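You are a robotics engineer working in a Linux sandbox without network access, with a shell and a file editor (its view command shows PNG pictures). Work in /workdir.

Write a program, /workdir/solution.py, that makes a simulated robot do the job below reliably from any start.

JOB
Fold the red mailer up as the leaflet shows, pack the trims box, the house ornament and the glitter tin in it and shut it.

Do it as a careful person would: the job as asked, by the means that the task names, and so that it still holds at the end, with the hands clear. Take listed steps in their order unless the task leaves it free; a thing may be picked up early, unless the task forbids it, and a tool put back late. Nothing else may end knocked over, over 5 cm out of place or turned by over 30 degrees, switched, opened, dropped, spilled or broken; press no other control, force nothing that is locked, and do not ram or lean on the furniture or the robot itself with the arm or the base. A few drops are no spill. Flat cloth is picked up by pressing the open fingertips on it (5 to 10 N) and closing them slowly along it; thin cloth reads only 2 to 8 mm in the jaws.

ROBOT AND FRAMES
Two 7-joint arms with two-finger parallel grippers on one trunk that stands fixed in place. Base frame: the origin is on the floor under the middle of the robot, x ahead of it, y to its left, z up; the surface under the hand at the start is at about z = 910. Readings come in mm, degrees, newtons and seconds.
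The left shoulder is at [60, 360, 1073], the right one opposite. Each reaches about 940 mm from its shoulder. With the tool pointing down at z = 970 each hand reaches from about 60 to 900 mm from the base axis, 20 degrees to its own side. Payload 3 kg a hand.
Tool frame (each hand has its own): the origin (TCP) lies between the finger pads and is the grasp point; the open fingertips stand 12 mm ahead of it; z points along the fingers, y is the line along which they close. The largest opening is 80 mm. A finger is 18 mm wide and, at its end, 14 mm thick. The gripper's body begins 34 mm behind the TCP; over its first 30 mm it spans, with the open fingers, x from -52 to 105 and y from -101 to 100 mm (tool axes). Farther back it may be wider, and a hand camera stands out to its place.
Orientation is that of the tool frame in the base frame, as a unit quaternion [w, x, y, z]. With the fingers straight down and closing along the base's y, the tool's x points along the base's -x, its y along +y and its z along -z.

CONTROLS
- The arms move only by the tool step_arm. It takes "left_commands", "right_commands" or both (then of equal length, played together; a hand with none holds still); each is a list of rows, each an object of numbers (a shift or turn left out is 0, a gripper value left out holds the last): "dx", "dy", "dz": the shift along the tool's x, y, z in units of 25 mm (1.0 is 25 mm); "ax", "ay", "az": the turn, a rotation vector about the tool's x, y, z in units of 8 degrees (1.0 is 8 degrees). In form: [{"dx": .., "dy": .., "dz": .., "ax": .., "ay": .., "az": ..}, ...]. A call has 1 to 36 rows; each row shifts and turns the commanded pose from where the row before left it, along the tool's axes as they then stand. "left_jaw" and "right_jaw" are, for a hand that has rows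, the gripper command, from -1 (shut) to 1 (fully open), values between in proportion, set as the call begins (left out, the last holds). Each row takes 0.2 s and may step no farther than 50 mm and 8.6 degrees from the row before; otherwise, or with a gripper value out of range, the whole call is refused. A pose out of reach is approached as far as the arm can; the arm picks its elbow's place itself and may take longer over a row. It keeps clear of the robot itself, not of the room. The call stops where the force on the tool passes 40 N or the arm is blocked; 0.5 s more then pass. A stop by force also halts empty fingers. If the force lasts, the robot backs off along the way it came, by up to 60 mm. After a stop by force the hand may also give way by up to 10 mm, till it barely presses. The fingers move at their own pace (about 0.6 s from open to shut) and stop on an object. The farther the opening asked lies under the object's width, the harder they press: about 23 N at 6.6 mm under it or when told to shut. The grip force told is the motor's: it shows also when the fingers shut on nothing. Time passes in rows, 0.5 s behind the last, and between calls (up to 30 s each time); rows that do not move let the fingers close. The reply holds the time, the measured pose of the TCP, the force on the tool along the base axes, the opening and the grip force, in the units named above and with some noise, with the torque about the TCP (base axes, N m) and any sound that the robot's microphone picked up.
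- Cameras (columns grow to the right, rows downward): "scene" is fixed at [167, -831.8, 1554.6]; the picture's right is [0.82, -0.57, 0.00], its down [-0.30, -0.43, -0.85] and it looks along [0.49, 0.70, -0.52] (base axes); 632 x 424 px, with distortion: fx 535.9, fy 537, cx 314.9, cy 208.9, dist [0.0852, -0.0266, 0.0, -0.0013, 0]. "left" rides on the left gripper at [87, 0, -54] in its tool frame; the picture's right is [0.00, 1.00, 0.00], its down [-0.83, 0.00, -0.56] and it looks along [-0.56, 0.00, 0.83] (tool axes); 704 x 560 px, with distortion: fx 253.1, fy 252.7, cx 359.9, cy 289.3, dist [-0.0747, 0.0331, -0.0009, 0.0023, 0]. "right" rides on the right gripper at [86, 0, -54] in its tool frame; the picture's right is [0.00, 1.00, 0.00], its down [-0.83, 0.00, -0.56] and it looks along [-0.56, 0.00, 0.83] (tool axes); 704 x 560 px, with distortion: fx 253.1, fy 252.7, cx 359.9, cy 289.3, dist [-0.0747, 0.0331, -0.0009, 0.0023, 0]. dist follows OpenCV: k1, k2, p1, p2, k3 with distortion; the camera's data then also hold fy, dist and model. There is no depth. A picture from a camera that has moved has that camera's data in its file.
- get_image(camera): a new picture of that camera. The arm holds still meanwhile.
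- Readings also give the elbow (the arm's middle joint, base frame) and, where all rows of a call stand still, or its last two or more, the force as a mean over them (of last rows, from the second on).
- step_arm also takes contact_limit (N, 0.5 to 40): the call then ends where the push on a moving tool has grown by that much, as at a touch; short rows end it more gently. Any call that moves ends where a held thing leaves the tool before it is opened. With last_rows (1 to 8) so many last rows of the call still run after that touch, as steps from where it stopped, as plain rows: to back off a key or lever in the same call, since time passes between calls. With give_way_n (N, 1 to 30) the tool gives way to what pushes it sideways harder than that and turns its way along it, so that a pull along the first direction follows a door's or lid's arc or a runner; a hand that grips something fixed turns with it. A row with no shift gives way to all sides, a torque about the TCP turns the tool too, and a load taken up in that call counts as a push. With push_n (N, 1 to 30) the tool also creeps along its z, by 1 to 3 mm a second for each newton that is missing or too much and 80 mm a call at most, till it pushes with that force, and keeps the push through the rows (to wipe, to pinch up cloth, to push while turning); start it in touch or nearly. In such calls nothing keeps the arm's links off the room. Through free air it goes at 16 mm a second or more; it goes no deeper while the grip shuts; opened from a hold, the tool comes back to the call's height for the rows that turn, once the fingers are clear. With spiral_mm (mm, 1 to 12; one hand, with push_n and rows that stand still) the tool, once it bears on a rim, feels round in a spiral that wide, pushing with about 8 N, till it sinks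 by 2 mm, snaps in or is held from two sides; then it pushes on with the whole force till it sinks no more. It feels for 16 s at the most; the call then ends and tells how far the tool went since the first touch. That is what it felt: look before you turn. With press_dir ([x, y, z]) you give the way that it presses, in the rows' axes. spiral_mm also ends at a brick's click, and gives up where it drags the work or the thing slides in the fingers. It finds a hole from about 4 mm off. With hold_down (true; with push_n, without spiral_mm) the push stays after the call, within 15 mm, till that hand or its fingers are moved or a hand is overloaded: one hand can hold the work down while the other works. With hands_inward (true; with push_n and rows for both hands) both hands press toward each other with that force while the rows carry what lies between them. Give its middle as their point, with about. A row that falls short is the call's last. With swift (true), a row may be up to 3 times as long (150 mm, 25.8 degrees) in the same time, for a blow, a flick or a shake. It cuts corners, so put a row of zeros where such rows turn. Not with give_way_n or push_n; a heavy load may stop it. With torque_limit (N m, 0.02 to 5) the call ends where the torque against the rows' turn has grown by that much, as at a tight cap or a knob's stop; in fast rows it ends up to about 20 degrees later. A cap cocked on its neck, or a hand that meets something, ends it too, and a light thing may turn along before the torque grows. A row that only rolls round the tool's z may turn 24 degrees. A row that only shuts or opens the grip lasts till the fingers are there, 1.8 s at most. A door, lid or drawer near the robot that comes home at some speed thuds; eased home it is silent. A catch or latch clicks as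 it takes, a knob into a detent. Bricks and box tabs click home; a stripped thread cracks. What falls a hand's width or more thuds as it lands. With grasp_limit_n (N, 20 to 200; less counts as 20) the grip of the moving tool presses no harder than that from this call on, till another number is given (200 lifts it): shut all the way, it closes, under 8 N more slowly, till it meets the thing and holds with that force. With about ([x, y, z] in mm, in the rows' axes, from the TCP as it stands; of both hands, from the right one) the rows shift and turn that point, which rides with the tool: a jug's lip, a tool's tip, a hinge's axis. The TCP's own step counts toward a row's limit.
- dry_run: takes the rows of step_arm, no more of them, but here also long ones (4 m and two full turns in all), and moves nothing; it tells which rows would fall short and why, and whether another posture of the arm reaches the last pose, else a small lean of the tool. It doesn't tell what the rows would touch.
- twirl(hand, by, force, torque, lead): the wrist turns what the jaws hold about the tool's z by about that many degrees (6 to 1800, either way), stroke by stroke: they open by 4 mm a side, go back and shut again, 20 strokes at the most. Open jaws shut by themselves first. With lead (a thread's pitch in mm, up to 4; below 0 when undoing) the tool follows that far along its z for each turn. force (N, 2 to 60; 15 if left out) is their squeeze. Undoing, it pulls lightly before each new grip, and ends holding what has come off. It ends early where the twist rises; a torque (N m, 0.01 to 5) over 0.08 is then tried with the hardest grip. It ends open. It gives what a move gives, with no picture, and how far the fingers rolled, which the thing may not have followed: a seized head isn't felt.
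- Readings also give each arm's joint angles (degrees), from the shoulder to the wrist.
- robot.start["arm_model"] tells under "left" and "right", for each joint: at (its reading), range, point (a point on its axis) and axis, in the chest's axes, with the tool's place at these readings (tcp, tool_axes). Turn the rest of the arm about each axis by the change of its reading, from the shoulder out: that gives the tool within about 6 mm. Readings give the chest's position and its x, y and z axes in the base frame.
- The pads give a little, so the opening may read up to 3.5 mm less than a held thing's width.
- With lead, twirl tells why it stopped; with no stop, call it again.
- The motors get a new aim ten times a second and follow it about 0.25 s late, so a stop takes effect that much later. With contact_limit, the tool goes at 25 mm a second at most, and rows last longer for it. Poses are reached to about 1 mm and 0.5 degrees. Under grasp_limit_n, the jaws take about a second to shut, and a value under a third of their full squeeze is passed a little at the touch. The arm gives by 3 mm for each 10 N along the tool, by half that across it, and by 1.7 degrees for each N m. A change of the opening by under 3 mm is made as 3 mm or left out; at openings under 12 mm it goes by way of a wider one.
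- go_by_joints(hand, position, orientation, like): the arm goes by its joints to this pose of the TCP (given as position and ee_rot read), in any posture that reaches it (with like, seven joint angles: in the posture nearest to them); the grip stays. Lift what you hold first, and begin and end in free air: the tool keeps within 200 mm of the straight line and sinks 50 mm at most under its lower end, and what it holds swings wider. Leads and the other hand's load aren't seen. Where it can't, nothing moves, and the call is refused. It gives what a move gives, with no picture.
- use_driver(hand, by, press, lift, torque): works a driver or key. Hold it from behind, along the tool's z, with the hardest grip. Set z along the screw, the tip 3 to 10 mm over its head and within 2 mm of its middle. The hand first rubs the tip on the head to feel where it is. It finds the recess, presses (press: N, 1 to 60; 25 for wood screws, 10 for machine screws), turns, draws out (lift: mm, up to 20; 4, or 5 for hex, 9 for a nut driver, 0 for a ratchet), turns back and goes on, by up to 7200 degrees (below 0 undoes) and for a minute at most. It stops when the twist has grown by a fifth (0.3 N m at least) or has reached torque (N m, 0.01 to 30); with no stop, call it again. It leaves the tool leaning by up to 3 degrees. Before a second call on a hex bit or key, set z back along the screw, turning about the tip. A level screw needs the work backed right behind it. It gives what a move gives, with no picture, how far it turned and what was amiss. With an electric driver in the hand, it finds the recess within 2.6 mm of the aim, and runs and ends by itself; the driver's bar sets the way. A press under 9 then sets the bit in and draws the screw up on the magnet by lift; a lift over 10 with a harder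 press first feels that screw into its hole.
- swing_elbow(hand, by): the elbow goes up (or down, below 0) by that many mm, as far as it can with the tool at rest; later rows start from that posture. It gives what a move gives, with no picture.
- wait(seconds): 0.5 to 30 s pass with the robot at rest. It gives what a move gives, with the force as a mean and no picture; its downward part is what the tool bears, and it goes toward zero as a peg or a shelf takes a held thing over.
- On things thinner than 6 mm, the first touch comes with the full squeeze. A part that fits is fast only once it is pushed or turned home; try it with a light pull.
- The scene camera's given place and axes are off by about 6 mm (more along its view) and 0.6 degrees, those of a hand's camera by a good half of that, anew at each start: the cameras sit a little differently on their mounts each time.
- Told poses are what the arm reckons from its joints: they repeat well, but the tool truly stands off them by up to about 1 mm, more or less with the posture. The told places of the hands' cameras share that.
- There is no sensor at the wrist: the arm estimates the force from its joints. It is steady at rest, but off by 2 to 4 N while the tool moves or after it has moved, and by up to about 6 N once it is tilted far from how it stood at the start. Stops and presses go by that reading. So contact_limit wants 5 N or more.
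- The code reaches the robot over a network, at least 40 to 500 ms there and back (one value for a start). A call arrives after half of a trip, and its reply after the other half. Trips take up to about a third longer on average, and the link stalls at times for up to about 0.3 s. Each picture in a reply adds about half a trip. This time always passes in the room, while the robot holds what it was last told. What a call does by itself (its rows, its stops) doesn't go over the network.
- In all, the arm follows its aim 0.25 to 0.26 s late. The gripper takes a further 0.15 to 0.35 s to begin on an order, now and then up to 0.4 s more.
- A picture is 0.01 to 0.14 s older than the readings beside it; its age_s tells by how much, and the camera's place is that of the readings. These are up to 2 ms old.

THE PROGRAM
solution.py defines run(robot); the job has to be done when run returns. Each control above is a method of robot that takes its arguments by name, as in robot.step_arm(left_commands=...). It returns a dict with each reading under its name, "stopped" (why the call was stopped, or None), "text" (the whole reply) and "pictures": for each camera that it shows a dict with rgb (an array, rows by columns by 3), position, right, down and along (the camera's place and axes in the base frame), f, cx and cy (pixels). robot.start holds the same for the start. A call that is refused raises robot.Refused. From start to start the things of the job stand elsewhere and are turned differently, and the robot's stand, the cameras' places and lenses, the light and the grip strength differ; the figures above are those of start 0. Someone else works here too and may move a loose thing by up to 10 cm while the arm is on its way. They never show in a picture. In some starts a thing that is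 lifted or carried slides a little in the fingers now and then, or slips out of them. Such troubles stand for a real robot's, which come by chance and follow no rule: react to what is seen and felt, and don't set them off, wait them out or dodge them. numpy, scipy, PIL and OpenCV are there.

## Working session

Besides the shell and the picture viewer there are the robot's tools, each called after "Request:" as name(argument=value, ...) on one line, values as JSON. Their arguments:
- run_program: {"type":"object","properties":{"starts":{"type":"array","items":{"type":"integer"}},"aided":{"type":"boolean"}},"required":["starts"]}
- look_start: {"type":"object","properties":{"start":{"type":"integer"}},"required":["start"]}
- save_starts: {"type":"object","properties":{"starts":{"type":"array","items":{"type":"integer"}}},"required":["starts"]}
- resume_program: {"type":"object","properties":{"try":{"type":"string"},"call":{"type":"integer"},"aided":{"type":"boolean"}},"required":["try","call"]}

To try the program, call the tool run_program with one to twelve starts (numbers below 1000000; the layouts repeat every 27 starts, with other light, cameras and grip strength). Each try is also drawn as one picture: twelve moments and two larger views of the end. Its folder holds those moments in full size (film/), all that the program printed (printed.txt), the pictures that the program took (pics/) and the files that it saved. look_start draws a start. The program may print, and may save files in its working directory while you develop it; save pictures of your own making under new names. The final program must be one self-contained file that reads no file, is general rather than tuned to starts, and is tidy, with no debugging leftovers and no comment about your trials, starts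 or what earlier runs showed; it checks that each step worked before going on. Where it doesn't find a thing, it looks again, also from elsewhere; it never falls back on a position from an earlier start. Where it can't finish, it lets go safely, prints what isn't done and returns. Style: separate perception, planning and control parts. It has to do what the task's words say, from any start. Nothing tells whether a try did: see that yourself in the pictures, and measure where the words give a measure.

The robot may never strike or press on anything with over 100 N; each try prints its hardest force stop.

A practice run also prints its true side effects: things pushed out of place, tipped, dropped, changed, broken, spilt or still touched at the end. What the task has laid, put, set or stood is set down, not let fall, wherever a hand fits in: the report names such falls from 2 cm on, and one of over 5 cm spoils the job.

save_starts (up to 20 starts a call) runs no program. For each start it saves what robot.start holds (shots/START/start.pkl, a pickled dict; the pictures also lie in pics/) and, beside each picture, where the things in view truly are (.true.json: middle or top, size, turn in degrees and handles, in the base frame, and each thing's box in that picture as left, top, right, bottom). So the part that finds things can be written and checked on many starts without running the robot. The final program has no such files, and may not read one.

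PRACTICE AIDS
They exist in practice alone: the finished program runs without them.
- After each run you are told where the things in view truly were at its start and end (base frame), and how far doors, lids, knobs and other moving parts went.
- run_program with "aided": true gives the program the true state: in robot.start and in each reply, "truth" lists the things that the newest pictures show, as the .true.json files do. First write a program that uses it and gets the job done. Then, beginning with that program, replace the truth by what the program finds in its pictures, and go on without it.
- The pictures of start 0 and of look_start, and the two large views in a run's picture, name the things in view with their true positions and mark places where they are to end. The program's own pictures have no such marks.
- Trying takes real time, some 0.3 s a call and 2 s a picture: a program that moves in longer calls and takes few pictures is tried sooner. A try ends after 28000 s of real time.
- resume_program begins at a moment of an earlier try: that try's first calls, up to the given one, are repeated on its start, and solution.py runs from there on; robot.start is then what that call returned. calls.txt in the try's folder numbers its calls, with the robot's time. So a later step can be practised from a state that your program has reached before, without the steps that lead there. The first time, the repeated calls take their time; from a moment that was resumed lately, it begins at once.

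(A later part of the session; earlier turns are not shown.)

```bash
cd /workdir; cat seq.py
```

```text
from lib import *
def arc(th,L,ov,push):
    """(out, up) of the pad's lower edge relative to the hinge for a panel of length L at angle th"""
    a=np.radians(th)
    if th<=90: return L*np.cos(a)+1.5*np.sin(a)-push, 1.5+L*np.sin(a)-1.5*np.cos(a)-ov
    return (L-ov)*np.cos(a)+1.5*np.sin(a), 1.5+(L-ov)*np.sin(a)-1.5*np.cos(a)
def front(th,ov=12,u=80,L=66.5,off=0):
    a=np.radians(th); b=np.interp(th,[15,60],[40,3]); c=np.radians(max(b,90-th) if th<90-b else 90-th)
    c=np.radians(b if th<90-b else 90-th)
    e=A(u,-54.1-L*np.cos(a)-(1.5+off)*np.sin(a),1.5+L*np.sin(a)-(1.5+off)*np.cos(a))
    return at(e+ov*A(0,np.sin(c),-np.cos(c)),Rx(b)@lean(0,25),(9,40,12))
def back(th,ov,push,u=109):
    o,z=arc(th,158.5,ov,push); return at([u,54.1+o,z],lean(np.interp(th,[35,60],[-25,0]),np.interp(th,[35,60],[14,27]),-3),(9,-40,12))
HF=at([-58,25,3],lean(-90,-15),(-9,0,12))
def cage(b,M,N,k):
    """k=+1: right hand in the front corner, left in the rear one"""
    C=lambda s,g,z=.2:at([s*(157+g),-s*k*(63.3+g),z],lean(-90))
    path=interp(M,N,15,3)
    b.go(left=M@C(-1,8,60),right=M@C(1,8,60),jl=0,jr=0,sync=True); b.pic('left')
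    b.go(left=[M@C(-1,8,8),M@C(-1,8)],right=[M@C(1,8,8),M@C(1,8)],step=10,say='down')
    b.go(left=M@C(-1,1.2),right=M@C(1,1.2),step=3,say='in'); b.angles()
    b.go(left=[P@C(-1,1.2) for P in path],right=[P@C(1,1.2) for P in path],say='slid'); b.angles()
    b.go(left=[N@C(-1,6,2),N@C(-1,6,100)],right=[N@C(1,6,2),N@C(1,6,100)]); b.angles('left')
def s_front(b,M):
    F=lambda t,**k:M@front(t,**k); V=M[:3,1]
    X=mv(F(0,ov=15,off=5),-V*30)
    b.go(left=up(M@HF,120),right=[up(X,100),X],jl=80,jr=80,say='above')
    k=press(b,'left',M@HF,25); b.pic('right')
    b.go(right=F(0,ov=15,off=5),step=8,say='under'); b.angles()
    b.go(right=[F(t,ov=np.interp(t,[15,50],[15,12])) for t in np.r_[0:30:3]],say='27'); b.angles()
    b.go(right=[F(t,ov=np.interp(t,[15,50],[15,12])) for t in np.r_[30:141:5]],say='140'); b.angles()
    for t in np.r_[146:176:3]:
        b.go(right=[F(t)]*2,check=False,say=str(t)); b.angles()
        p=inv(M)@b.pose('right')@[9,40,12,1]; a=np.degrees(np.arctan2(p[2]-1.5,-(p[1]+54.1)))+1.5; log('est',a)
        if a>148 or b.force('right')[2]>20: break
    b.go(right=[F(t,off=3) for t in np.arange(t-5,70,-5)],say='back'); b.angles()
    b.go(right=mv(b.cmd['right'],A(0,0,80)+M[:3,0]*60))
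    unpress(b,'left',k,80); b.pic('right'); b.angles()
def s_move(b,M,N):
    G=at([40,-59,48],lean(0,0,5),(0,0,0))
    b.go(left=at([480,330,1120],DOWN)); b.go(right=[up(M@G,70),M@G],jr=36,say='at wall')
    b.go(right=[b.cmd['right']]*4,jr=0,check=False,say='grip')
    b.go(right=N@G,step=10,turn=3,say='moved'); b.go(right=[b.cmd['right']]*3,jr=30,check=False); b.go(right=up(N@G,90)); b.pic('right'); b.angles()
def wallgrip(u,phi=81,deep=1.5,psi=0):
    t=np.radians(phi); s=32.5+deep
    return at([u,-54.1-s*np.cos(t),1.5+s*np.sin(t)],Rx(90-phi)@lean(psi),(0,0,0))
def blank(roll,pitch,s=1): return about([239*s,0,0],Ry(roll*s))@about([0,-54.1,0],Rx(pitch))
def lidf(fold): return about([0,54.1,1.5],Rx(fold))
def wing(phi=0,lag=0,chi=5,v=183):
    c=np.radians(chi); return about([86.7,0,1.5],Ry(-phi))@about([0,v,1.5],Rx(-lag))@tool([113,v,1.5],[-np.cos(c),-np.sin(c),0],[0,1,0],(0,0,0))
HB=at([30,-12,3],lean(-90,2,0),(9,0,12))
def s_back(b,M):
    U=M[:3,0]; G=wallgrip(30); W=lambda roll,pitch,fold,*a:M@blank(roll,pitch)@lidf(fold)@mirror(wing(*a))
    out=lambda P,d:P@T([0,0,-d])
    b.go(right=[up(M@G,70),M@G],left=out(W(26,-11,0,0,-47,-10,165),70),jr=36,jl=80,say='at wall',sync=True)
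    b.go(right=[M@G]*4,jr=0,check=False,say='grip')
    b.go(right=[M@blank(26*k,5*k)@G for k in np.linspace(.1,1,10)],say='roll'); b.pic('left'); b.angles()
    b.go(left=W(26,-11,0,0,-47,-10,165),step=10,say='astride'); b.angles()
    K=np.linspace(0,1,16)[1:]
    b.go(right=[M@blank(26-26*k,5+5*k)@G for k in K],left=[W(26-26*k,-11+43*k,10*k,10*k,-47+47*k,-10+15*k,165+18*k) for k in K],say='unroll'); b.angles()
    b.go(left=[b.cmd['left']]*4,jl=0,check=False,say='pinch'); b.angles()
    if b.s['left_gripper_width']<1.5: raise RuntimeError('no pinch')
    b.go(right=[b.cmd['right']]*3,jr=50,check=False); b.go(right=b.cmd['right']@T([0,0,-70])); b.angles()
    H=lambda g:mv(M@HB,(M@blank(0,g)@[30,-3,3,1]-M@[30,-3,3,1])[:3])
    b.go(right=[up(H(32),60),up(H(32),2)],jr=60,say='at base')
    b.go(right=[up(H(32-32*k),1) for k in K],left=[W(0,32-32*k,10+46*k,10) for k in K],say='down'); b.angles()
    k=press(b,'right',M@HB,25,high=2); b.angles()
    b.go(left=[W(0,0,t,10) for t in np.arange(58,77,3)],say='76'); b.angles()
    b.go(left=[W(0,0,t,10) for t in np.arange(73,54,-3)],say='ease')
    s_back2(b,M,k)
out=lambda P,d:P@T([0,0,-d])
def s_back2(b,M,k):
    U=M[:3,0]; unpress(b,'right',k,90)
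    R=lambda t:M@mirror(rod(t))
    b.go(right=up(M@HS,70)); k=press(b,'right',M@HS,25,jaw=60)
    b.go(left=R(55),step=12,jl=80,say='open'); b.angles()
    b.go(left=[R(t) for t in np.r_[58:143:4,143]],say='143'); b.angles()
    s_back3(b,M)
def rod(th,r=121):
    t=np.radians(th); R=Ry(-9)@Rx(min(th,90))@wing()[:3,:3]
    return at([116,54.1+r*np.cos(t)+1.5*np.sin(t),1.5+r*np.sin(t)-1.5*np.cos(t)],R,(-9,40,0))
HS=at([205,0,3],lean(0,15),(9,0,12))
def earf(e): return about([94.9,0,1.5],Ry(-e))
def fear(e,w=80): return about([0,-54.1,1.5],Rx(-w))@earf(e)@tool([130,-100,1.5],[0,1,0],[-1,0,0],(0,0,0))
def bear(e,w=68,a=36):
    c,s=np.cos(np.radians(a)),np.sin(np.radians(a)); return lidf(w)@earf(e)@tool([137,100,1.5],[-s,-c,0],[c,-s,0],(0,0,0))
def s_ears(b,M,h):
    s=1 if h=='right' else -1; P=lambda X:M@mirror(X,s); go=lambda X,**o:b.go(**{h:X},**o); J=lambda w:{'j'+h[0]:w}
    for f,e0,e1,pre in((bear,0,118,A(55,0,0)),(fear,22,132,None)):
        X=out(f(e0),70) if pre is None else mv(f(e0),pre)
        go([P(mv(X,A(15,0,40))),P(X)],**J(40),sync=True); go(P(f(e0)),step=15,say='astride'); go([P(f(e0))]*4,**J(0),check=False,say='pinch')
        if b.s[h+'_gripper_width']<1.5: raise RuntimeError('no pinch')
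        go([P(f(e)) for e in np.linspace(e0,e1,int((e1-e0)/6)+2)[1:]],say=str(e1)); b.angles()
        go([P(f(e)) for e in np.linspace(e1,e1*.58,8)]); go([b.cmd[h]]*3,**J(24),check=False); go(out(b.cmd[h],60)); b.angles('scene')
    go(mv(b.cmd[h],M[:3,0]*s*60+A(0,0,40)))
W0=50
def side(phi,w=W0):
    """upper fingertip behind the side panel whose end points phi degrees from the table"""
    lam=np.interp(phi,[0,55,130,180,200],[55,40,40,10,0]); R=lean(-90,np.interp(phi,[90,160],[0,18]),-lam); v=np.interp(phi,[90,160],[0,-6]); c,s=np.cos(np.radians(phi)),np.sin(np.radians(phi))
    if phi<=90: return at([98.3+122*c+1.5*s,0,1.5+122*s-1.5*c],R,(0,w/2+14,12))
    k=np.interp(phi,[90,180],[0,1]); d=np.interp(phi,[90,125,150,180,240],[52,48,35,31,45]); e=np.interp(phi+lam,[165,185],[14,0])
    return at([98.3-4*k+d*c+1.5*s,v,69.4+d*s-1.5*c],R,(np.interp(phi,[90,130],[0,9]),w/2+e,12))
def s_raise(b,M,h,pivot,G):
    """holder (other hand) already grips at base-frame pose G"""
    s=1 if h=='right' else -1; o='left' if s>0 else 'right'; P=lambda X:M@mirror(X,s); go=lambda X,**k:b.go(**{h:X},**k); J=lambda w,h=h:{'j'+h[0]:w}
    roll=lambda r:about([-pivot,0,0],Ry(-r)); R0=np.degrees(np.arcsin(140/(pivot+220))); H=lambda r:M@about([-pivot*s,0,0],Ry(-r*s))@inv(M)@G
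    def F(r,t,gap=0):
        X=side(r+t); c,sn=np.cos(np.radians(t)),np.sin(np.radians(t)); p=(roll(r)@[98.3+122*c+1.5*sn,0,1.5+122*sn-1.5*c-gap,1])[:3]
        return at(p,X[:3,:3],(0,W0/2+14,12))
    go(P(mv(F(R0,0,30),A(60,0,20))),**J(W0),sync=True)
    b.go(**{o:[H(R0*k) for k in np.linspace(.1,1,10)]},say='roll'); b.angles(h)
    go(P(F(R0,0,30)),step=15,say='under')
    K=np.linspace(0,1,16)[1:]
    b.go(**{o:[H(R0-R0*k) for k in K],h:[P(F(R0-R0*k,65*k*k*.3+65*k*.7,30*(1-k))) for k in K]},say='unroll'); b.angles()
def s_lock(b,M,h):
    s=1 if h=='right' else -1; P=lambda X:M@mirror(X,s); go=lambda X,**k:b.go(**{h:X},**k); J=lambda w,h=h:{'j'+h[0]:w}; wd=lambda:b.s[h+'_gripper_width']
    go([P(side(t)) for t in np.r_[164:237:4]],say='236'); b.angles()
    X=lambda w,z=49:P(at([100.5-w/2,-2,z],lean(-90,18),(0,0,0)))
    for w in(38,26): go([X(w)]*3,**J(w),check=False); b.angles()
    go([X(14)]*3,**J(18),check=False); b.angles()
    for i in range(8):
        go([X(11)]*4,**J(7.5),check=False,say='pinch'); b.angles()
        if wd()<9.7: break
        go([X(11)]*2,**J(wd()+5),check=False)
    z=42
    while z>28:
        go([X(11,z)]*3,check=False,say='press'); b.angles(); f=b.force(h)[2]
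        if f>22: break
        z-=min(6,(27-f)/2.2)
    go([X(11,43)]*3,check=False,say='ease'); b.angles()
def grip(b,h,G):
    b.go(**{h:[up(G,70),G],'j'+h[0]:36},sync=True); b.go(**{h:[G]*4,'j'+h[0]:0},check=False,say='grip')
    if b.s[h+'_gripper_width']<1.5: raise RuntimeError('no grip')
def letgo(b,h,d=60,w=30):
    b.go(**{h:[b.cmd[h]]*3,'j'+h[0]:w},check=False); b.go(**{h:b.cmd[h]@T([0,0,-d])})
def prop(t,w=None):
    """left hand: front finger under the left panel at t degrees, rear finger behind the wing (back wall at w)"""
    a=np.radians(t); r,z=99.8+122*np.cos(a),1.5+122*np.sin(a); v=131 if w is None else min(131,55.6+(z-1.5)/np.tan(np.radians(w)))
    return at([-r,v-40,z],lean(180,np.interp(t,[32,70],[50,28])),(-9,0,12))
def s_sides(b,M):
    L=lambda X:M@mirror(X); U=M[:3,0]
    G=M@wallgrip(50,79); unpress(b,'left',d=100); grip(b,'right',G); s_raise(b,M,'left',239,G)
    b.go(left=[L(side(t)) for t in np.r_[68:90:4,90]],say='90'); b.angles(); b.go(left=[L(side(t)) for t in np.r_[86:36:-6]]); b.go(left=[mv(b.cmd['left'],-U*60),mv(b.cmd['left'],-U*60+A(0,0,100))]); b.angles()
    letgo(b,'right'); b.go(right=mv(b.cmd['right'],U*150+A(0,0,40))); b.angles('right'); M=b.mailer()
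    G=L(wallgrip(45,79)); grip(b,'left',G); s_raise(b,M,'right',100,G)
    b.go(left=M@about([0,-54.1,1.5],Rx(-11))@inv(M)@G,step=3,say='upright')
    b.go(right=[M@side(t) for t in np.r_[68:160:4,160]],say='160'); b.angles()
    letgo(b,'left'); b.go(left=[mv(b.cmd['left'],-U*60+A(0,0,50)),M@mv(prop(28),A(-50,-40,80)),M@mv(prop(28),A(-40,0,15)),M@prop(28)],jl=80); b.angles('left')
    b.go(left=[M@prop(t) for t in np.r_[32:83:5]],say='prop'); b.angles()
    b.go(left=[M@prop(82,w) for w in np.r_[60:94:3]],say='lid'); b.angles()
    s_lock(b,M,'right'); b.go(right=[b.cmd['right']]*3,jr=0,check=False); b.go(left=mv(b.cmd['left'],-U*150+A(0,0,20))); b.angles('right'); M=b.mailer()
    b.go(left=[L(mv(side(32),A(70,0,60))),L(mv(side(32),A(50,0,10))),L(side(32))],jl=W0,say='under'); b.angles('left')
    b.go(left=[L(side(t)) for t in np.r_[36:160:4,160]],say='160'); b.angles()
    letgo(b,'right'); b.go(right=mv(b.cmd['right'],U*150+A(0,0,60)))
    s_lock(b,M,'left'); letgo(b,'left',120); b.angles('left')
def crease(th,r=59,u=30):
    t=np.radians(th); return at([u,54.1+r*np.cos(t)+1.5*np.sin(t),1.5+r*np.sin(t)-1.5*np.cos(t)],lean(90,8),(-9,0,12))
def s_back3(b,M):
    U=M[:3,0]; R=lambda t:M@mirror(rod(t))
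    unpress(b,'right',d=120)
    b.go(right=[M@up(crease(125),100),M@crease(122)],jr=0,say='over',sync=True); b.angles('right')
    b.go(right=[M@crease(t) for t in np.r_[126:151:3]],say='150'); b.angles()
    for t in np.r_[153:170:2.5]:
        b.go(right=[M@crease(t)]*2,say=str(t),check=False); b.angles()
        p=inv(M)@b.pose('right')@[-9,0,12,1]; a=np.degrees(np.arctan2(p[2]-1.5,p[1]-54.1))+1.5; log('est',a)
        if a>148.5 or b.force('right')[2]>20: break
    b.go(right=[M@crease(t) for t in np.r_[t-4:122:-4]]+[M@up(crease(125),60),M@mv(crease(125),A(200,0,100))]); b.angles()
    b.go(left=[R(t) for t in np.arange(140,73,-6)],say='back'); b.angles()
    b.go(left=mv(b.cmd['left'],-U*70),sync=True); b.angles('right')
def hold(b,M,h):
    H=M@mirror(HS,1 if h=='right' else -1); b.go(**{h:up(H,150)}); return press(b,h,H,25,jaw=60)
def bear2(e,w=83,lead=0):
    a=np.radians(np.interp(e,[0,20,45],[42,39,30])); c,s=np.cos(a),np.sin(a)
    return lidf(w)@earf(e)@about([133,0,1.5],Ry(-lead))@tool([135,98,1.5],[-s,-c,0],[c,-s,0],(0,0,0))
def s_ears(b,M,h,w=83):
    s=1 if h=='right' else -1; P=lambda X:M@mirror(X,s); go=lambda X,**o:b.go(**{h:X},**o); J=lambda w:{'j'+h[0]:w}
    X=mv(bear2(-6),A(55,0,0))
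    go([P(mv(X,A(15,0,40))),P(X)],**J(40),sync=True); go(P(bear2(-6)),step=15,say='astride'); go([P(bear2(-6))]*4,**J(6.5),check=False,say='fork'); b.angles()
    for e0,e1 in((-6,30),(30,60),(60,88)):
        go([P(bear2(e,lead=np.interp(e,[-6,10],[0,8]))) for e in np.linspace(e0,e1,7)[1:]],say=str(e1)); b.angles()
    X=bear2(88,lead=4); go([P(mv(X,A(-4,0,0)))]*3,**J(20),check=False); b.angles()
    go(P(mv(X,A(-38,0,0))),step=5,say='push'); b.angles()
    go([P(out(mv(X,A(-48,-4,0)),14)),P(out(mv(X,A(-50,-4,0)),60))],step=8); b.angles(h)
    e0=22; f=lambda e:fear(e,w); X=out(f(e0),70)
    go([P(mv(X,A(15,0,40))),P(X)],**J(60),sync=True); go(P(f(e0)),step=15,say='astride'); go([P(f(e0))]*4,**J(0),check=False,say='pinch'); b.angles()
    if b.s[h+'_gripper_width']<1.5: raise RuntimeError('no pinch')
    go([P(f(e)) for e in np.linspace(e0,130,22)[1:]],say='130'); b.angles()
    go([P(f(e)) for e in np.linspace(130,74,9)]); go([b.cmd[h]]*3,**J(24),check=False); go(out(b.cmd[h],60)); b.angles(h)
    go(mv(b.cmd[h],M[:3,0]*s*60+A(0,0,40)))
def endgrip(phi=84): return about([0,-54.1,1.5],Rx(90-phi))@at([72,-54.1,55],lean(0,24),(0,0,0))
def s_ears(b,M,h,w=83):
    s=1 if h=='right' else -1; o='left' if s>0 else 'right'; P=lambda X:M@mirror(X,s); go=lambda X,**o:b.go(**{h:X},**o); J=lambda w:{'j'+h[0]:w}
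    grip(b,o,M@mirror(endgrip(),-s)); b.angles(o)
    w=b.tr['red mailer back wall']['now']; B=lambda e,w:bear(e,w,38); X=B(32,w); E=(lidf(w)@earf(32))[:3,:3]; S=lambda a,al,n:P(mv(bear(32,w,a),E@[al,0,n]))
    go([up(S(25,65,8),50),S(25,50,8)],**J(80),sync=True); go([S(25,17,8),S(25,15,-6),S(38,0,-6)],step=10,say='astride'); b.angles(h); go([P(X)]*4,**J(0),check=False,say='pinch'); b.angles()
    if b.s[h+'_gripper_width']<1.5: raise RuntimeError('no pinch')
    go([P(B(e,np.interp(e,[32,50],[w,80]))) for e in np.linspace(32,90,11)[1:]],say='90'); b.angles()
    go([P(mv(B(90,80),A(-4,0,0)))]*3,**J(14),check=False); b.angles(); X=bear(90,80,27)
    go([P(mv(X,A(-8,0,0))),P(mv(X,A(-36,0,0)))],step=5,say='push'); b.angles()
    go([P(mv(X,A(*d))) for d in((-28,-9,0),(-14,-15,1),(4,-17,2),(14,-17,4),(14,-30,50))],step=8); b.angles(h)
    e0=22; f=lambda e:fear(e,84); X=out(f(e0),70)
    go([P(mv(out(X,20),A(45,0,0))),P(X)],**J(60),sync=True); go(P(f(e0)),step=15,say='astride'); go([P(f(e0))]*4,**J(5.5),check=False,say='fork'); b.angles()
    go([P(f(e)) for e in np.linspace(e0,122,20)[1:]],say='122'); b.angles()
    go([P(f(122)@T([0,7,0]))]*2,**J(14),check=False); go([P(f(122)@T([0,13,0]))]*2,say='more'); b.angles()
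    go([P(f(e)) for e in np.linspace(122,76,8)]); go([b.cmd[h]]*3,**J(24),check=False); go(out(b.cmd[h],60)); b.angles(h)
    go(mv(b.cmd[h],M[:3,0]*s*60+A(0,0,40))); letgo(b,o)
def lidtop(w,u=45): return at([u,54.1+218*np.cos(np.radians(w))+1.5,218],lean(0,15),(0,-40,0))
def s_sides(b,M):
< truncated lines 209-256 >
...-U*40+A(0,0,170)),Q(mv(lidtop(90),A(30,-40,70)))],**{'j'+o[0]:0}); b.angles(o); s_wrap(b,M,h); log('== lid',b.n)
    w=b.tr['red mailer back wall']['now']-8
    oth([Q(up(lidtop(w),50)),Q(lidtop(w))],say='behind'); b.angles(o)
    oth(Q(lidtop(90.5)),step=10,say='lid'); b.angles(o); b.angles('scene')
    s_lock(b,M,h); b.angles(o)
    letgo(b,h); oth([Q(lidtop(86)),Q(up(lidtop(86),55))]); b.angles(o)
def s_lock(b,M,h):
    s=1 if h=='right' else -1; P=lambda X:M@mirror(X,s); go=lambda X,**k:b.go(**{h:X},**k); J=lambda w,h=h:{'j'+h[0]:w}; wd=lambda:b.s[h+'_gripper_width']
    X=lambda w,z=46:P(at([100.5-w/2,-3,z],lean(-90,9),(0,0,0)))
    go([X(14)]*3,**J(18),check=False); b.angles()
    for i in range(8):
        if i: go([X(11)]*2,**J(wd()+5),check=False)
        go([X(11)]*4,**J(7.5),check=False,say='pinch'); b.angles()
        if wd()<9.7: break
    z=39
    while z>24:
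        go([X(11,z)]*3,check=False,say='press'); b.angles(); f=b.force(h)[2]
        if f>22: break
        z-=min(5,(27-f)/2.2)
    go([X(11,41)]*3,check=False,say='ease'); b.angles()
def s_side1(b,M,h):
    s=1 if h=='right' else -1; o='left' if s>0 else 'right'; P=lambda X:M@mirror(X,s); Q=lambda X:M@mirror(X,-s); U=M[:3,0]*s; oth=lambda X,**k:b.go(**{o:X},**k)
    G=Q(wallgrip(45,84)); grip(b,o,G); s_raise(b,M,h,239,G)
    oth(M@about([0,-54.1,1.5],Rx(-6))@inv(M)@G,step=3,say='upright'); b.angles()
    b.go(**{h:[P(side(t)) for t in np.r_[68:152:4,152]]},say='152'); b.angles()
    letgo(b,o,w=20); oth([mv(b.cmd[o],-U*40+A(0,0,170)),Q(mv(lidtop(90),A(30,-40,70)))],**{'j'+o[0]:0}); b.angles(o); log('== lid',b.n)
    w=b.tr['red mailer back wall']['now']-8
    oth([Q(up(lidtop(w),50)),Q(lidtop(w))],say='behind'); b.angles(o)
    oth(Q(lidtop(91)),step=10,say='lid'); b.angles(o); b.angles('scene')
    b.go(**{h:[P(side(t)) for t in (156,160)]}); s_wrap(b,M,h); s_lock(b,M,h); b.angles(o)
    letgo(b,h); oth([Q(lidtop(86)),Q(up(lidtop(86),55))]); b.angles(o)
def s_lock(b,M,h):
    s=1 if h=='right' else -1; P=lambda X:M@mirror(X,s); go=lambda X,**k:b.go(**{h:X},**k); J=lambda w,h=h:{'j'+h[0]:w}; wd=lambda:b.s[h+'_gripper_width']
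    X=lambda w,z=46:P(at([100.5-w/2,-3,z],lean(-90,9),(0,0,0)))
    go([X(14)]*3,**J(18),check=False); b.angles()
    for i in range(10):
        if i: go([X(11)]*2,**J(wd()+5),check=False)
        go([X(11)]*4,**J(7.5),check=False,say='pinch'); b.angles()
        if wd()<11: break
    for k in range(4):
        go([X(11,42)]*2,**J(14),check=False); go([X(11,42)]*4,**J(8.6),check=False,say='light'); b.angles()
        if wd()>9.9: continue
        z=34
        for i in range(8):
            go([X(11,z)]*3,check=False,say='press'); b.angles(); f=b.force(h)[2]
            if 'click' in b.s['text']: break
            z-=np.clip((31-f)/2.,-2,6)
        done='click' in b.s['text']
        go([X(11,41)]*3,check=False,say='ease'); b.angles()
        if done or 'click' in b.s['text']: return
    raise RuntimeError('no click')
def repress(e,back,w=87,r=28):
    c,s=np.cos(np.radians(e)),np.sin(np.radians(e))
    if back: return at((lidf(w)@earf(e)@[94.9+r,54.1+49,0,1])[:3],lean(-90,37,-10),(-9,54,12))
    return at((about([0,-54.1,1.5],Rx(-w))@earf(e)@[94.9+r+4,-54.1-45,0,1])[:3],lean(-90,-3,-15),(9,54,12))
def repress(e,back,w=87,r=28):
    if back: return at((lidf(w)@earf(e)@[94.9+r,54.1+49,0,1])[:3],lean(-90,np.interp(e,[100,150],[37,42]),-10),(-9,54,12))
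    return at((about([0,-54.1,1.5],Rx(-w))@earf(e)@[94.9+r+4,-54.1-45,0,1])[:3],lean(-90,-3,-15),(9,54,12))
def s_side2(b,M,h):
    s=1 if h=='right' else -1; o='left' if s>0 else 'right'; P=lambda X:M@mirror(X,s); Q=lambda X:M@mirror(X,-s); U=M[:3,0]*s; oth=lambda X,**k:b.go(**{o:X},**k); go=lambda X,**k:b.go(**{h:X},**k); J=lambda w,h=h:{'j'+h[0]:w}
    G=Q(wallgrip(58,87.5)); grip(b,o,G); b.angles(o)
    for back in(1,0):
        X=mv(repress(70,back),A(18,0,0))
        go([P(mv(X,A(25,-15*back,45))),P(X)],**J(80),sync=True); b.angles(h)
        go([P(repress(e,back)) for e in np.r_[62:163:5]],say='162'); b.angles()
        go([P(repress(e,back)) for e in np.r_[155:60:-8]]+[P(X),P(mv(X,A(25,-15*back,45)))]); b.angles(h)
    log('== raise',b.n); s_raise(b,M,h,100,G)
    go([P(side(t)) for t in np.r_[68:152:4,152]],say='152'); b.angles()
    letgo(b,o,w=20); oth(mv(b.cmd[o],-U*120+A(0,0,40)))
    go([P(side(t)) for t in (156,160)]); s_wrap(b,M,h); s_lock(b,M,h); letgo(b,h); b.angles(h)
def side(phi,w=W0):
    lam=np.interp(phi,[0,55,130,180,200],[55,40,40,10,0]); R=lean(-90,np.interp(phi,[70,110],[0,18]),-lam); v=np.interp(phi,[65,100,150,200],[0,-18,-18,-7]); c,s=np.cos(np.radians(phi)),np.sin(np.radians(phi))
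    if phi<=90: return at([98.3+122*c+1.5*s,v,1.5+122*s-1.5*c],R,(np.interp(phi,[70,90],[0,9]),w/2+14,12))
    k=np.interp(phi,[90,180],[0,1]); d=np.interp(phi,[90,125,150,180,240],[52,48,35,31,45]); e=np.interp(phi+lam,[165,185],[14,0])
    return at([98.3-4*k+d*c+1.5*s,v,69.4+d*s-1.5*c],R,(9,w/2+e,12))
def s_lock(b,M,h):
    s=1 if h=='right' else -1; P=lambda X:M@mirror(X,s); go=lambda X,**k:b.go(**{h:X},**k); J=lambda w,h=h:{'j'+h[0]:w}; wd=lambda:b.s[h+'_gripper_width']
    X=lambda w,z=46:P(at([100.5-w/2,-3,z],lean(-90,9),(0,0,0)))
    go([X(14)]*3,**J(18),check=False); b.angles()
    for i in range(10):
        if i: go([X(11)]*2,**J(wd()+5),check=False)
        go([X(11)]*4,**J(7.5),check=False,say='pinch'); b.angles()
        if wd()<10.5: break
    for k in range(5):
        go([X(11,42)]*2,**J(14),check=False); go([X(11,42)]*4,**J(8.6),check=False,say='light'); b.angles()
        if wd()>9.9: continue
        z=34; done=False
        for i in range(8):
            go([X(11,z)]*3,check=False,say='press'); b.angles(); f=b.force(h)[2]
            if done and f>27: break
            done|='click' in b.s['text']
            z-=np.clip((30-f)/2.,-2,6)
        go([X(11,41)]*3,check=False,say='ease'); b.angles()
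        if done or 'click' in b.s['text']: return
    raise RuntimeError('no click')
def s_pack(b,M,name,slot,h='right'):
    t=b.tr[name]; c=A(*t['centre'][:2],910); W=t['size'][0]
    psi=185 if 'tin' in name else (t['yaw']+90-120)%180+120
    I=T(c,Rz(psi+90)); G=at([0,0,8],lean(-90,7)); go=lambda X,**k:b.go(**{h:X},**k); J=lambda w:{'j'+h[0]:w}
    near=lambda X,z:mv(X,A(-.35*z*(c[0]>740),0,z))
    go([near(I@G,110),near(I@G,40)],**J(76),sync=True); b.pic(h); go([up(I@G,20),I@G],step=10); go([I@G]*4,**J(0),check=False,say='grip')
    go([up(I@G,10),near(I@G,110)],step=20,say='lift')
    N=about([29*slot,0,3],Ry(-20*slot))@T([(29+W/2)*slot,0,3.5]) if slot else T([0,0,20.5])
    X=M@N@G; U=M[:3,0]*slot
    go([mv(X,A(0,0,110)-U*12)]); b.pic(h); go([mv(X,A(0,0,12)-U*8),up(X,2),X],step=12,say='down')
    go([X,X,mv(X,-U*1.5),mv(X,-U*1.5)],**J(W+6),check=False); go([mv(X,A(0,0,25)-U*6),mv(X,A(0,0,110)-U*12)],step=15); b.angles(h)
    log(name,[(inv(b.mailer())@[*x['centre'],1],x['yaw'],x['tilt']) for x in b.last if x['name']==name])
def lidframe(l=0,w=89): return lidf(w)@about([0,122.1,1.5],Rx(l))
def poke(p,n,R,y=(40,54)):
    """fingertip (tool y range) resting on a surface point p with outward normal n"""
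    C=np.array([(x,k,12) for x in(-9,9) for k in y]); c=C.mean(0); d=-((C-c)@R.T@n).min()
    return at(p+n*d,R,c)
def wingpush(e):
    F=lidframe(np.interp(e,[0,15,60,110,170],[0,4,2,-3,-9]),np.interp(e,[60,120],[89.5,87.5]))@about([86.7,0,1.5],Ry(-e))
    return poke((F@[86.7+np.interp(e,[0,90],[42,36]),122.1+56,0,1])[:3],-F[:3,2],lean(-90,np.interp(e,[0,140],[0,40]),-18))
def s_wing(b,M,h):
    s=1 if h=='right' else -1; P=lambda X:M@mirror(X,s); go=lambda X,**k:b.go(**{h:X},**k); J=lambda w:{'j'+h[0]:w}
    X=mv(wingpush(0),A(0,12,0))
    go([P(mv(X,A(50,-50,60))),P(mv(X,A(45,0,20))),P(X)],**J(80),sync=True); b.angles(h)
    go([P(wingpush(e)) for e in np.r_[0:100:6]]); b.angles()
    go([P(wingpush(e)) for e in np.r_[102:175:4]],say='174'); b.angles()
    go([P(wingpush(e)) for e in np.r_[168:70:-8]]+[P(mv(wingpush(72),A(30,-20,20)))]); b.angles(h)
def toppress(t=14): return tool([96.5,0,70.9],[-np.cos(np.radians(t)),0,-np.sin(np.radians(t))],[0,0,1],(-9,0,12))
def tuckframe(l,t,w=89): return lidframe(l,w)@about([0,226,1.5],Rx(t))
def tuckgrip(l,t,lead=0,u=35): return tuckframe(l,t)@about([0,270,1.5],Rx(lead))@tool([u,270,1.5],[0,-1,0],[1,0,0],(0,0,0))
def straddle(l,t,d1=42,d2=42,u=20):
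    """rear fingertip on the lid, front fingertip on the tuck flap"""
    a=(lidframe(l)@[u,226-d1,0,1])[:3]; c=(tuckframe(l,t)@[u,226+d2,0,1])[:3]; w=np.linalg.norm(c-a); y=(c-a)/w
    return at((a+c)/2,np.c_[[1,0,0],y,np.cross([1,0,0],y)]),w
def lidpush(l,d,tilt,w=80,u=20): return at((lidframe(l)@[u,226-d,0,1])[:3],Rx(tilt)@lean(0),(0,-w/2,12))
def s_tuck(b,M,h):
    s=1 if h=='right' else -1; P=lambda X:M@mirror(X,s); go=lambda X,**k:b.go(**{h:X},**k); J=lambda w:{'j'+h[0]:w}
    X=tuckgrip(0,0,15)
    go([P(mv(out(X,50),A(30,-40,10))),P(out(X,50))],**J(50),sync=True); b.angles(h); go(P(X),step=15); go([P(tuckgrip(0,6,9))]*4,**J(5.5),check=False,say='fork'); b.angles()
    go([P(tuckgrip(-9*t/94,t,np.interp(t,[6,30],[9,0]))) for t in np.linspace(6,94,19)[1:]],say='94'); b.angles()
    go([P(tuckgrip(-9*(t-45)/49,t)) for t in np.linspace(94,45,9)[1:]]); go([b.cmd[h]]*3,**J(30),check=False); go(out(b.cmd[h],45)); b.angles(h)
def s_shut(b,M,h):
    s=1 if h=='right' else -1; P=lambda X:M@mirror(X,s); go=lambda X,**k:b.go(**{h:X},**k); J=lambda w:{'j'+h[0]:w}
    L=lambda l:lidpush(l,np.interp(l,[0,50],[7,14]),np.interp(l,[0,30,50],[-8,-8,-20]))
    go([P(mv(L(-6),A(0,-30,70))),P(up(L(-6),60)),P(L(-6))],**J(80),sync=True); b.angles(h)
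    for l0 in(0,17,34): go([P(L(l)) for l in np.linspace(l0,l0+16,6)],say=str(l0+16)); b.angles()
    go(P(lidpush(50,44,-22)),step=10); b.angles()
    for t in(52,72,90,103,112):
        X,w=straddle(50,t,44,35); go([P(X)]*3,**J(w),say='tuck %d'%t,check=False); b.angles()
    for l0 in(50,58): go([P(straddle(l,112,44,35)[0]) for l in np.r_[l0+2:l0+9:2]],say=str(l0+8)); b.angles()
    b.pic(h); a=np.degrees(np.arcsin(X[1,2]))+16
    go([P(lidpush(66,44,a-10,w+14))]*2,**J(w+14),check=False); b.angles()
    go([P(lidpush(l,44,np.interp(l,[66,82],[a-10,-5]),w+14)) for l in np.r_[68:95:2]],say='shut'); b.angles()
    go([b.cmd[h]]*20,check=False); b.angles(); go(up(b.cmd[h],90),step=10); b.angles(h)
def lobby(b,M,h,R=None):
    s=1 if h=='right' else -1; p=(M@[210*s,-150,170,1])[:3]
    b.go(**{h:[T(p,b.cmd[h][:3,:3])]+([T(p,R[:3,:3])] if R is not None else [])})
def s_tuck(b,M,h):
    s=1 if h=='right' else -1; P=lambda X:M@mirror(X,s); go=lambda X,**k:b.go(**{h:X},**k); J=lambda w:{'j'+h[0]:w}
    X=tuckgrip(0,0,15,0)
    go([P(mv(out(X,50),A(30,-40,10))),P(out(X,50))],**J(50),sync=True); b.angles(h); go(P(X),step=15); go([P(tuckgrip(0,6,9,0))]*4,**J(5.5),check=False,say='fork'); b.angles()
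    go([P(tuckgrip(-9*t/100,t,np.interp(t,[6,100],[9,14]),0)) for t in np.linspace(6,100,19)[1:]],say='100'); b.angles()
    go([P(tuckgrip(-9*(t-52)/48,t,14*(t-52)/48,0)) for t in np.linspace(100,52,11)[1:]]); go([b.cmd[h]]*3,**J(30),check=False); go(out(b.cmd[h],45)); b.angles(h)
def steer(l,t,d=32,u=-20):
    F=tuckframe(l,t); return poke((F@[u,226+d,0,1])[:3],-F[:3,2],lean(-90,np.interp(l+t,[55,165],[0,40])),(-14,14))
def lidpress(l,u=-20,d=18):
    F=lidframe(l); return poke((F@[u,226-d,0,1])[:3],-F[:3,2],lean(-90,5),(-14,14))
def s_shut(b,M,h):
    s=1 if h=='right' else -1; P=lambda X:M@mirror(X,s); go=lambda X,**k:b.go(**{h:X},**k); J=lambda w:{'j'+h[0]:w}
    X=steer(-4,48); tk=lambda l:np.interp(l,[-4,10,50,58,68],[48,70,114,114,108])
    go([P(mv(X,A(0,-70,35))),P(up(X,25)),P(X)],**J(0),sync=True); b.angles(h)
    for l0,l1 in((-4,10),(10,25),(25,40),(40,50),(50,56),(56,62),(62,68)): go([P(steer(l,tk(l))) for l in np.linspace(l0,l1,7)[1:]],say='%d %d'%(l1,tk(l1))); b.angles()
    go(P(mv(b.cmd[h] if 0 else steer(68,108),A(0,-14,4))),step=3); b.angles(); b.angles(h)
    go([P(mv(steer(68,108),A(0,-25,70))),P(lidpress(45))]); b.angles(h)
    for l0,l1 in((45,76),(76,86),(86,90),(90,93)): go([P(lidpress(l)) for l in np.linspace(l0,l1,7)[1:]],say=str(l1)); b.angles()
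    go([b.cmd[h]]*20,check=False); b.angles(); go(up(b.cmd[h],90),step=10); b.angles(h)
def toppress(t=14): return tool([95.3,0,70.9],[-np.cos(np.radians(t)),0,-np.sin(np.radians(t))],[0,0,1],(-9,0,12))
def s_tuck(b,M,h):
    s=1 if h=='right' else -1; P=lambda X:M@mirror(X,s); go=lambda X,**k:b.go(**{h:X},**k); J=lambda w:{'j'+h[0]:w}
    X=tuckgrip(0,0,15,0)
    go([P(mv(out(X,50),A(30,-40,10))),P(out(X,50))],**J(50),sync=True); b.angles(h); go(P(X),step=15); go([P(tuckgrip(0,6,9,0))]*4,**J(5.5),check=False,say='fork'); b.angles()
    go([P(tuckgrip(-11*t/82,t,np.interp(t,[6,82],[9,12]),0)) for t in np.linspace(6,82,15)[1:]],say='82'); b.angles()
    go([P(tuckgrip(-11*(t-42)/40,t,12*(t-42)/40,0)) for t in np.linspace(82,42,9)[1:]]); go([b.cmd[h]]*3,**J(30),check=False); go(out(b.cmd[h],45)); b.angles(h)
def steer(l,t,d=46,u=-15,off=0):
    return at((tuckframe(l,t)@[u,226+d,-off,1])[:3],lean(90,-np.interp(l+t,[45,100,170],[20,35,86])),(-9,0,12))
def lidpress(l,u=-15,d=16):
    return at((lidframe(l)@[u,226-d,0,1])[:3],lean(90,-14),(-9,0,12))
def s_shut(b,M,h):
    s=1 if h=='right' else -1; P=lambda X:M@mirror(X,s); go=lambda X,**k:b.go(**{h:X},**k); J=lambda w:{'j'+h[0]:w}
    X=steer(-2,38); tk=lambda l:np.interp(l,[-2,14,28,48,57,64],[38,58,80,114,114,110])
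    go([P(mv(X,A(0,-70,35))),P(up(X,20)),P(X)],**J(0),sync=True); b.angles(h)
    for l0,l1 in((-2,14),(14,28),(28,40),(40,48),(48,54),(54,59),(59,64)): go([P(steer(l,tk(l))) for l in np.linspace(l0,l1,7)[1:]],say='%d %d'%(l1,tk(l1))); b.angles()
    go(P(mv(steer(64,110),A(0,-14,1))),step=2); b.angles(); go(P(mv(steer(64,110),A(0,-50,15)))); b.angles(h)
    go([P(mv(steer(64,110),A(0,-70,80))),P(up(lidpress(50),30)),P(lidpress(50))]); b.angles(h)
    for l0,l1 in((50,76),(76,86),(86,90),(90,93)): go([P(lidpress(l)) for l in np.linspace(l0,l1,7)[1:]],say=str(l1)); b.angles()
    go([b.cmd[h]]*20,check=False); b.angles(); go(up(b.cmd[h],90),step=10); b.angles(h)
def s_shut(b,M,h):
    s=1 if h=='right' else -1; P=lambda X:M@mirror(X,s); go=lambda X,**k:b.go(**{h:X},**k); J=lambda w:{'j'+h[0]:w}
    S=lambda l:steer(l,np.interp(l,[-2,14,28,48,58,71],[38,58,80,114,115,110]),33); X=S(-2)
    go([P(mv(X,A(0,-70,35))),P(up(X,20)),P(X)],**J(0),sync=True); b.angles(h)
    for l0,l1 in((-2,28),(28,48),(48,54),(54,59),(59,65),(65,71)): go([P(S(l)) for l in np.linspace(l0,l1,max(7,(l1-l0)//2))[1:]],say='%d'%l1); b.angles()
    go(P(mv(S(71),A(0,-14,1))),step=2); b.angles(); go(P(mv(S(71),A(0,-60,15)))); b.angles(h)
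    unpress(b,'left',back=M[:3,0]*3,d=8); b.go(left=mv(b.cmd['left'],-M[:3,0]*70+A(0,0,30))); b.angles('left')
    go([P(mv(S(71),A(0,-80,90))),P(up(lidpress(55,0),30)),P(lidpress(55,0))]); b.angles(h)
    for l0,l1 in((55,76),(76,86),(86,90),(90,93)): go([P(lidpress(l,0)) for l in np.linspace(l0,l1,7)[1:]],say=str(l1)); b.angles()
    go([b.cmd[h]]*20,check=False); b.angles(); go(up(b.cmd[h],90),step=10); b.angles(h)
```

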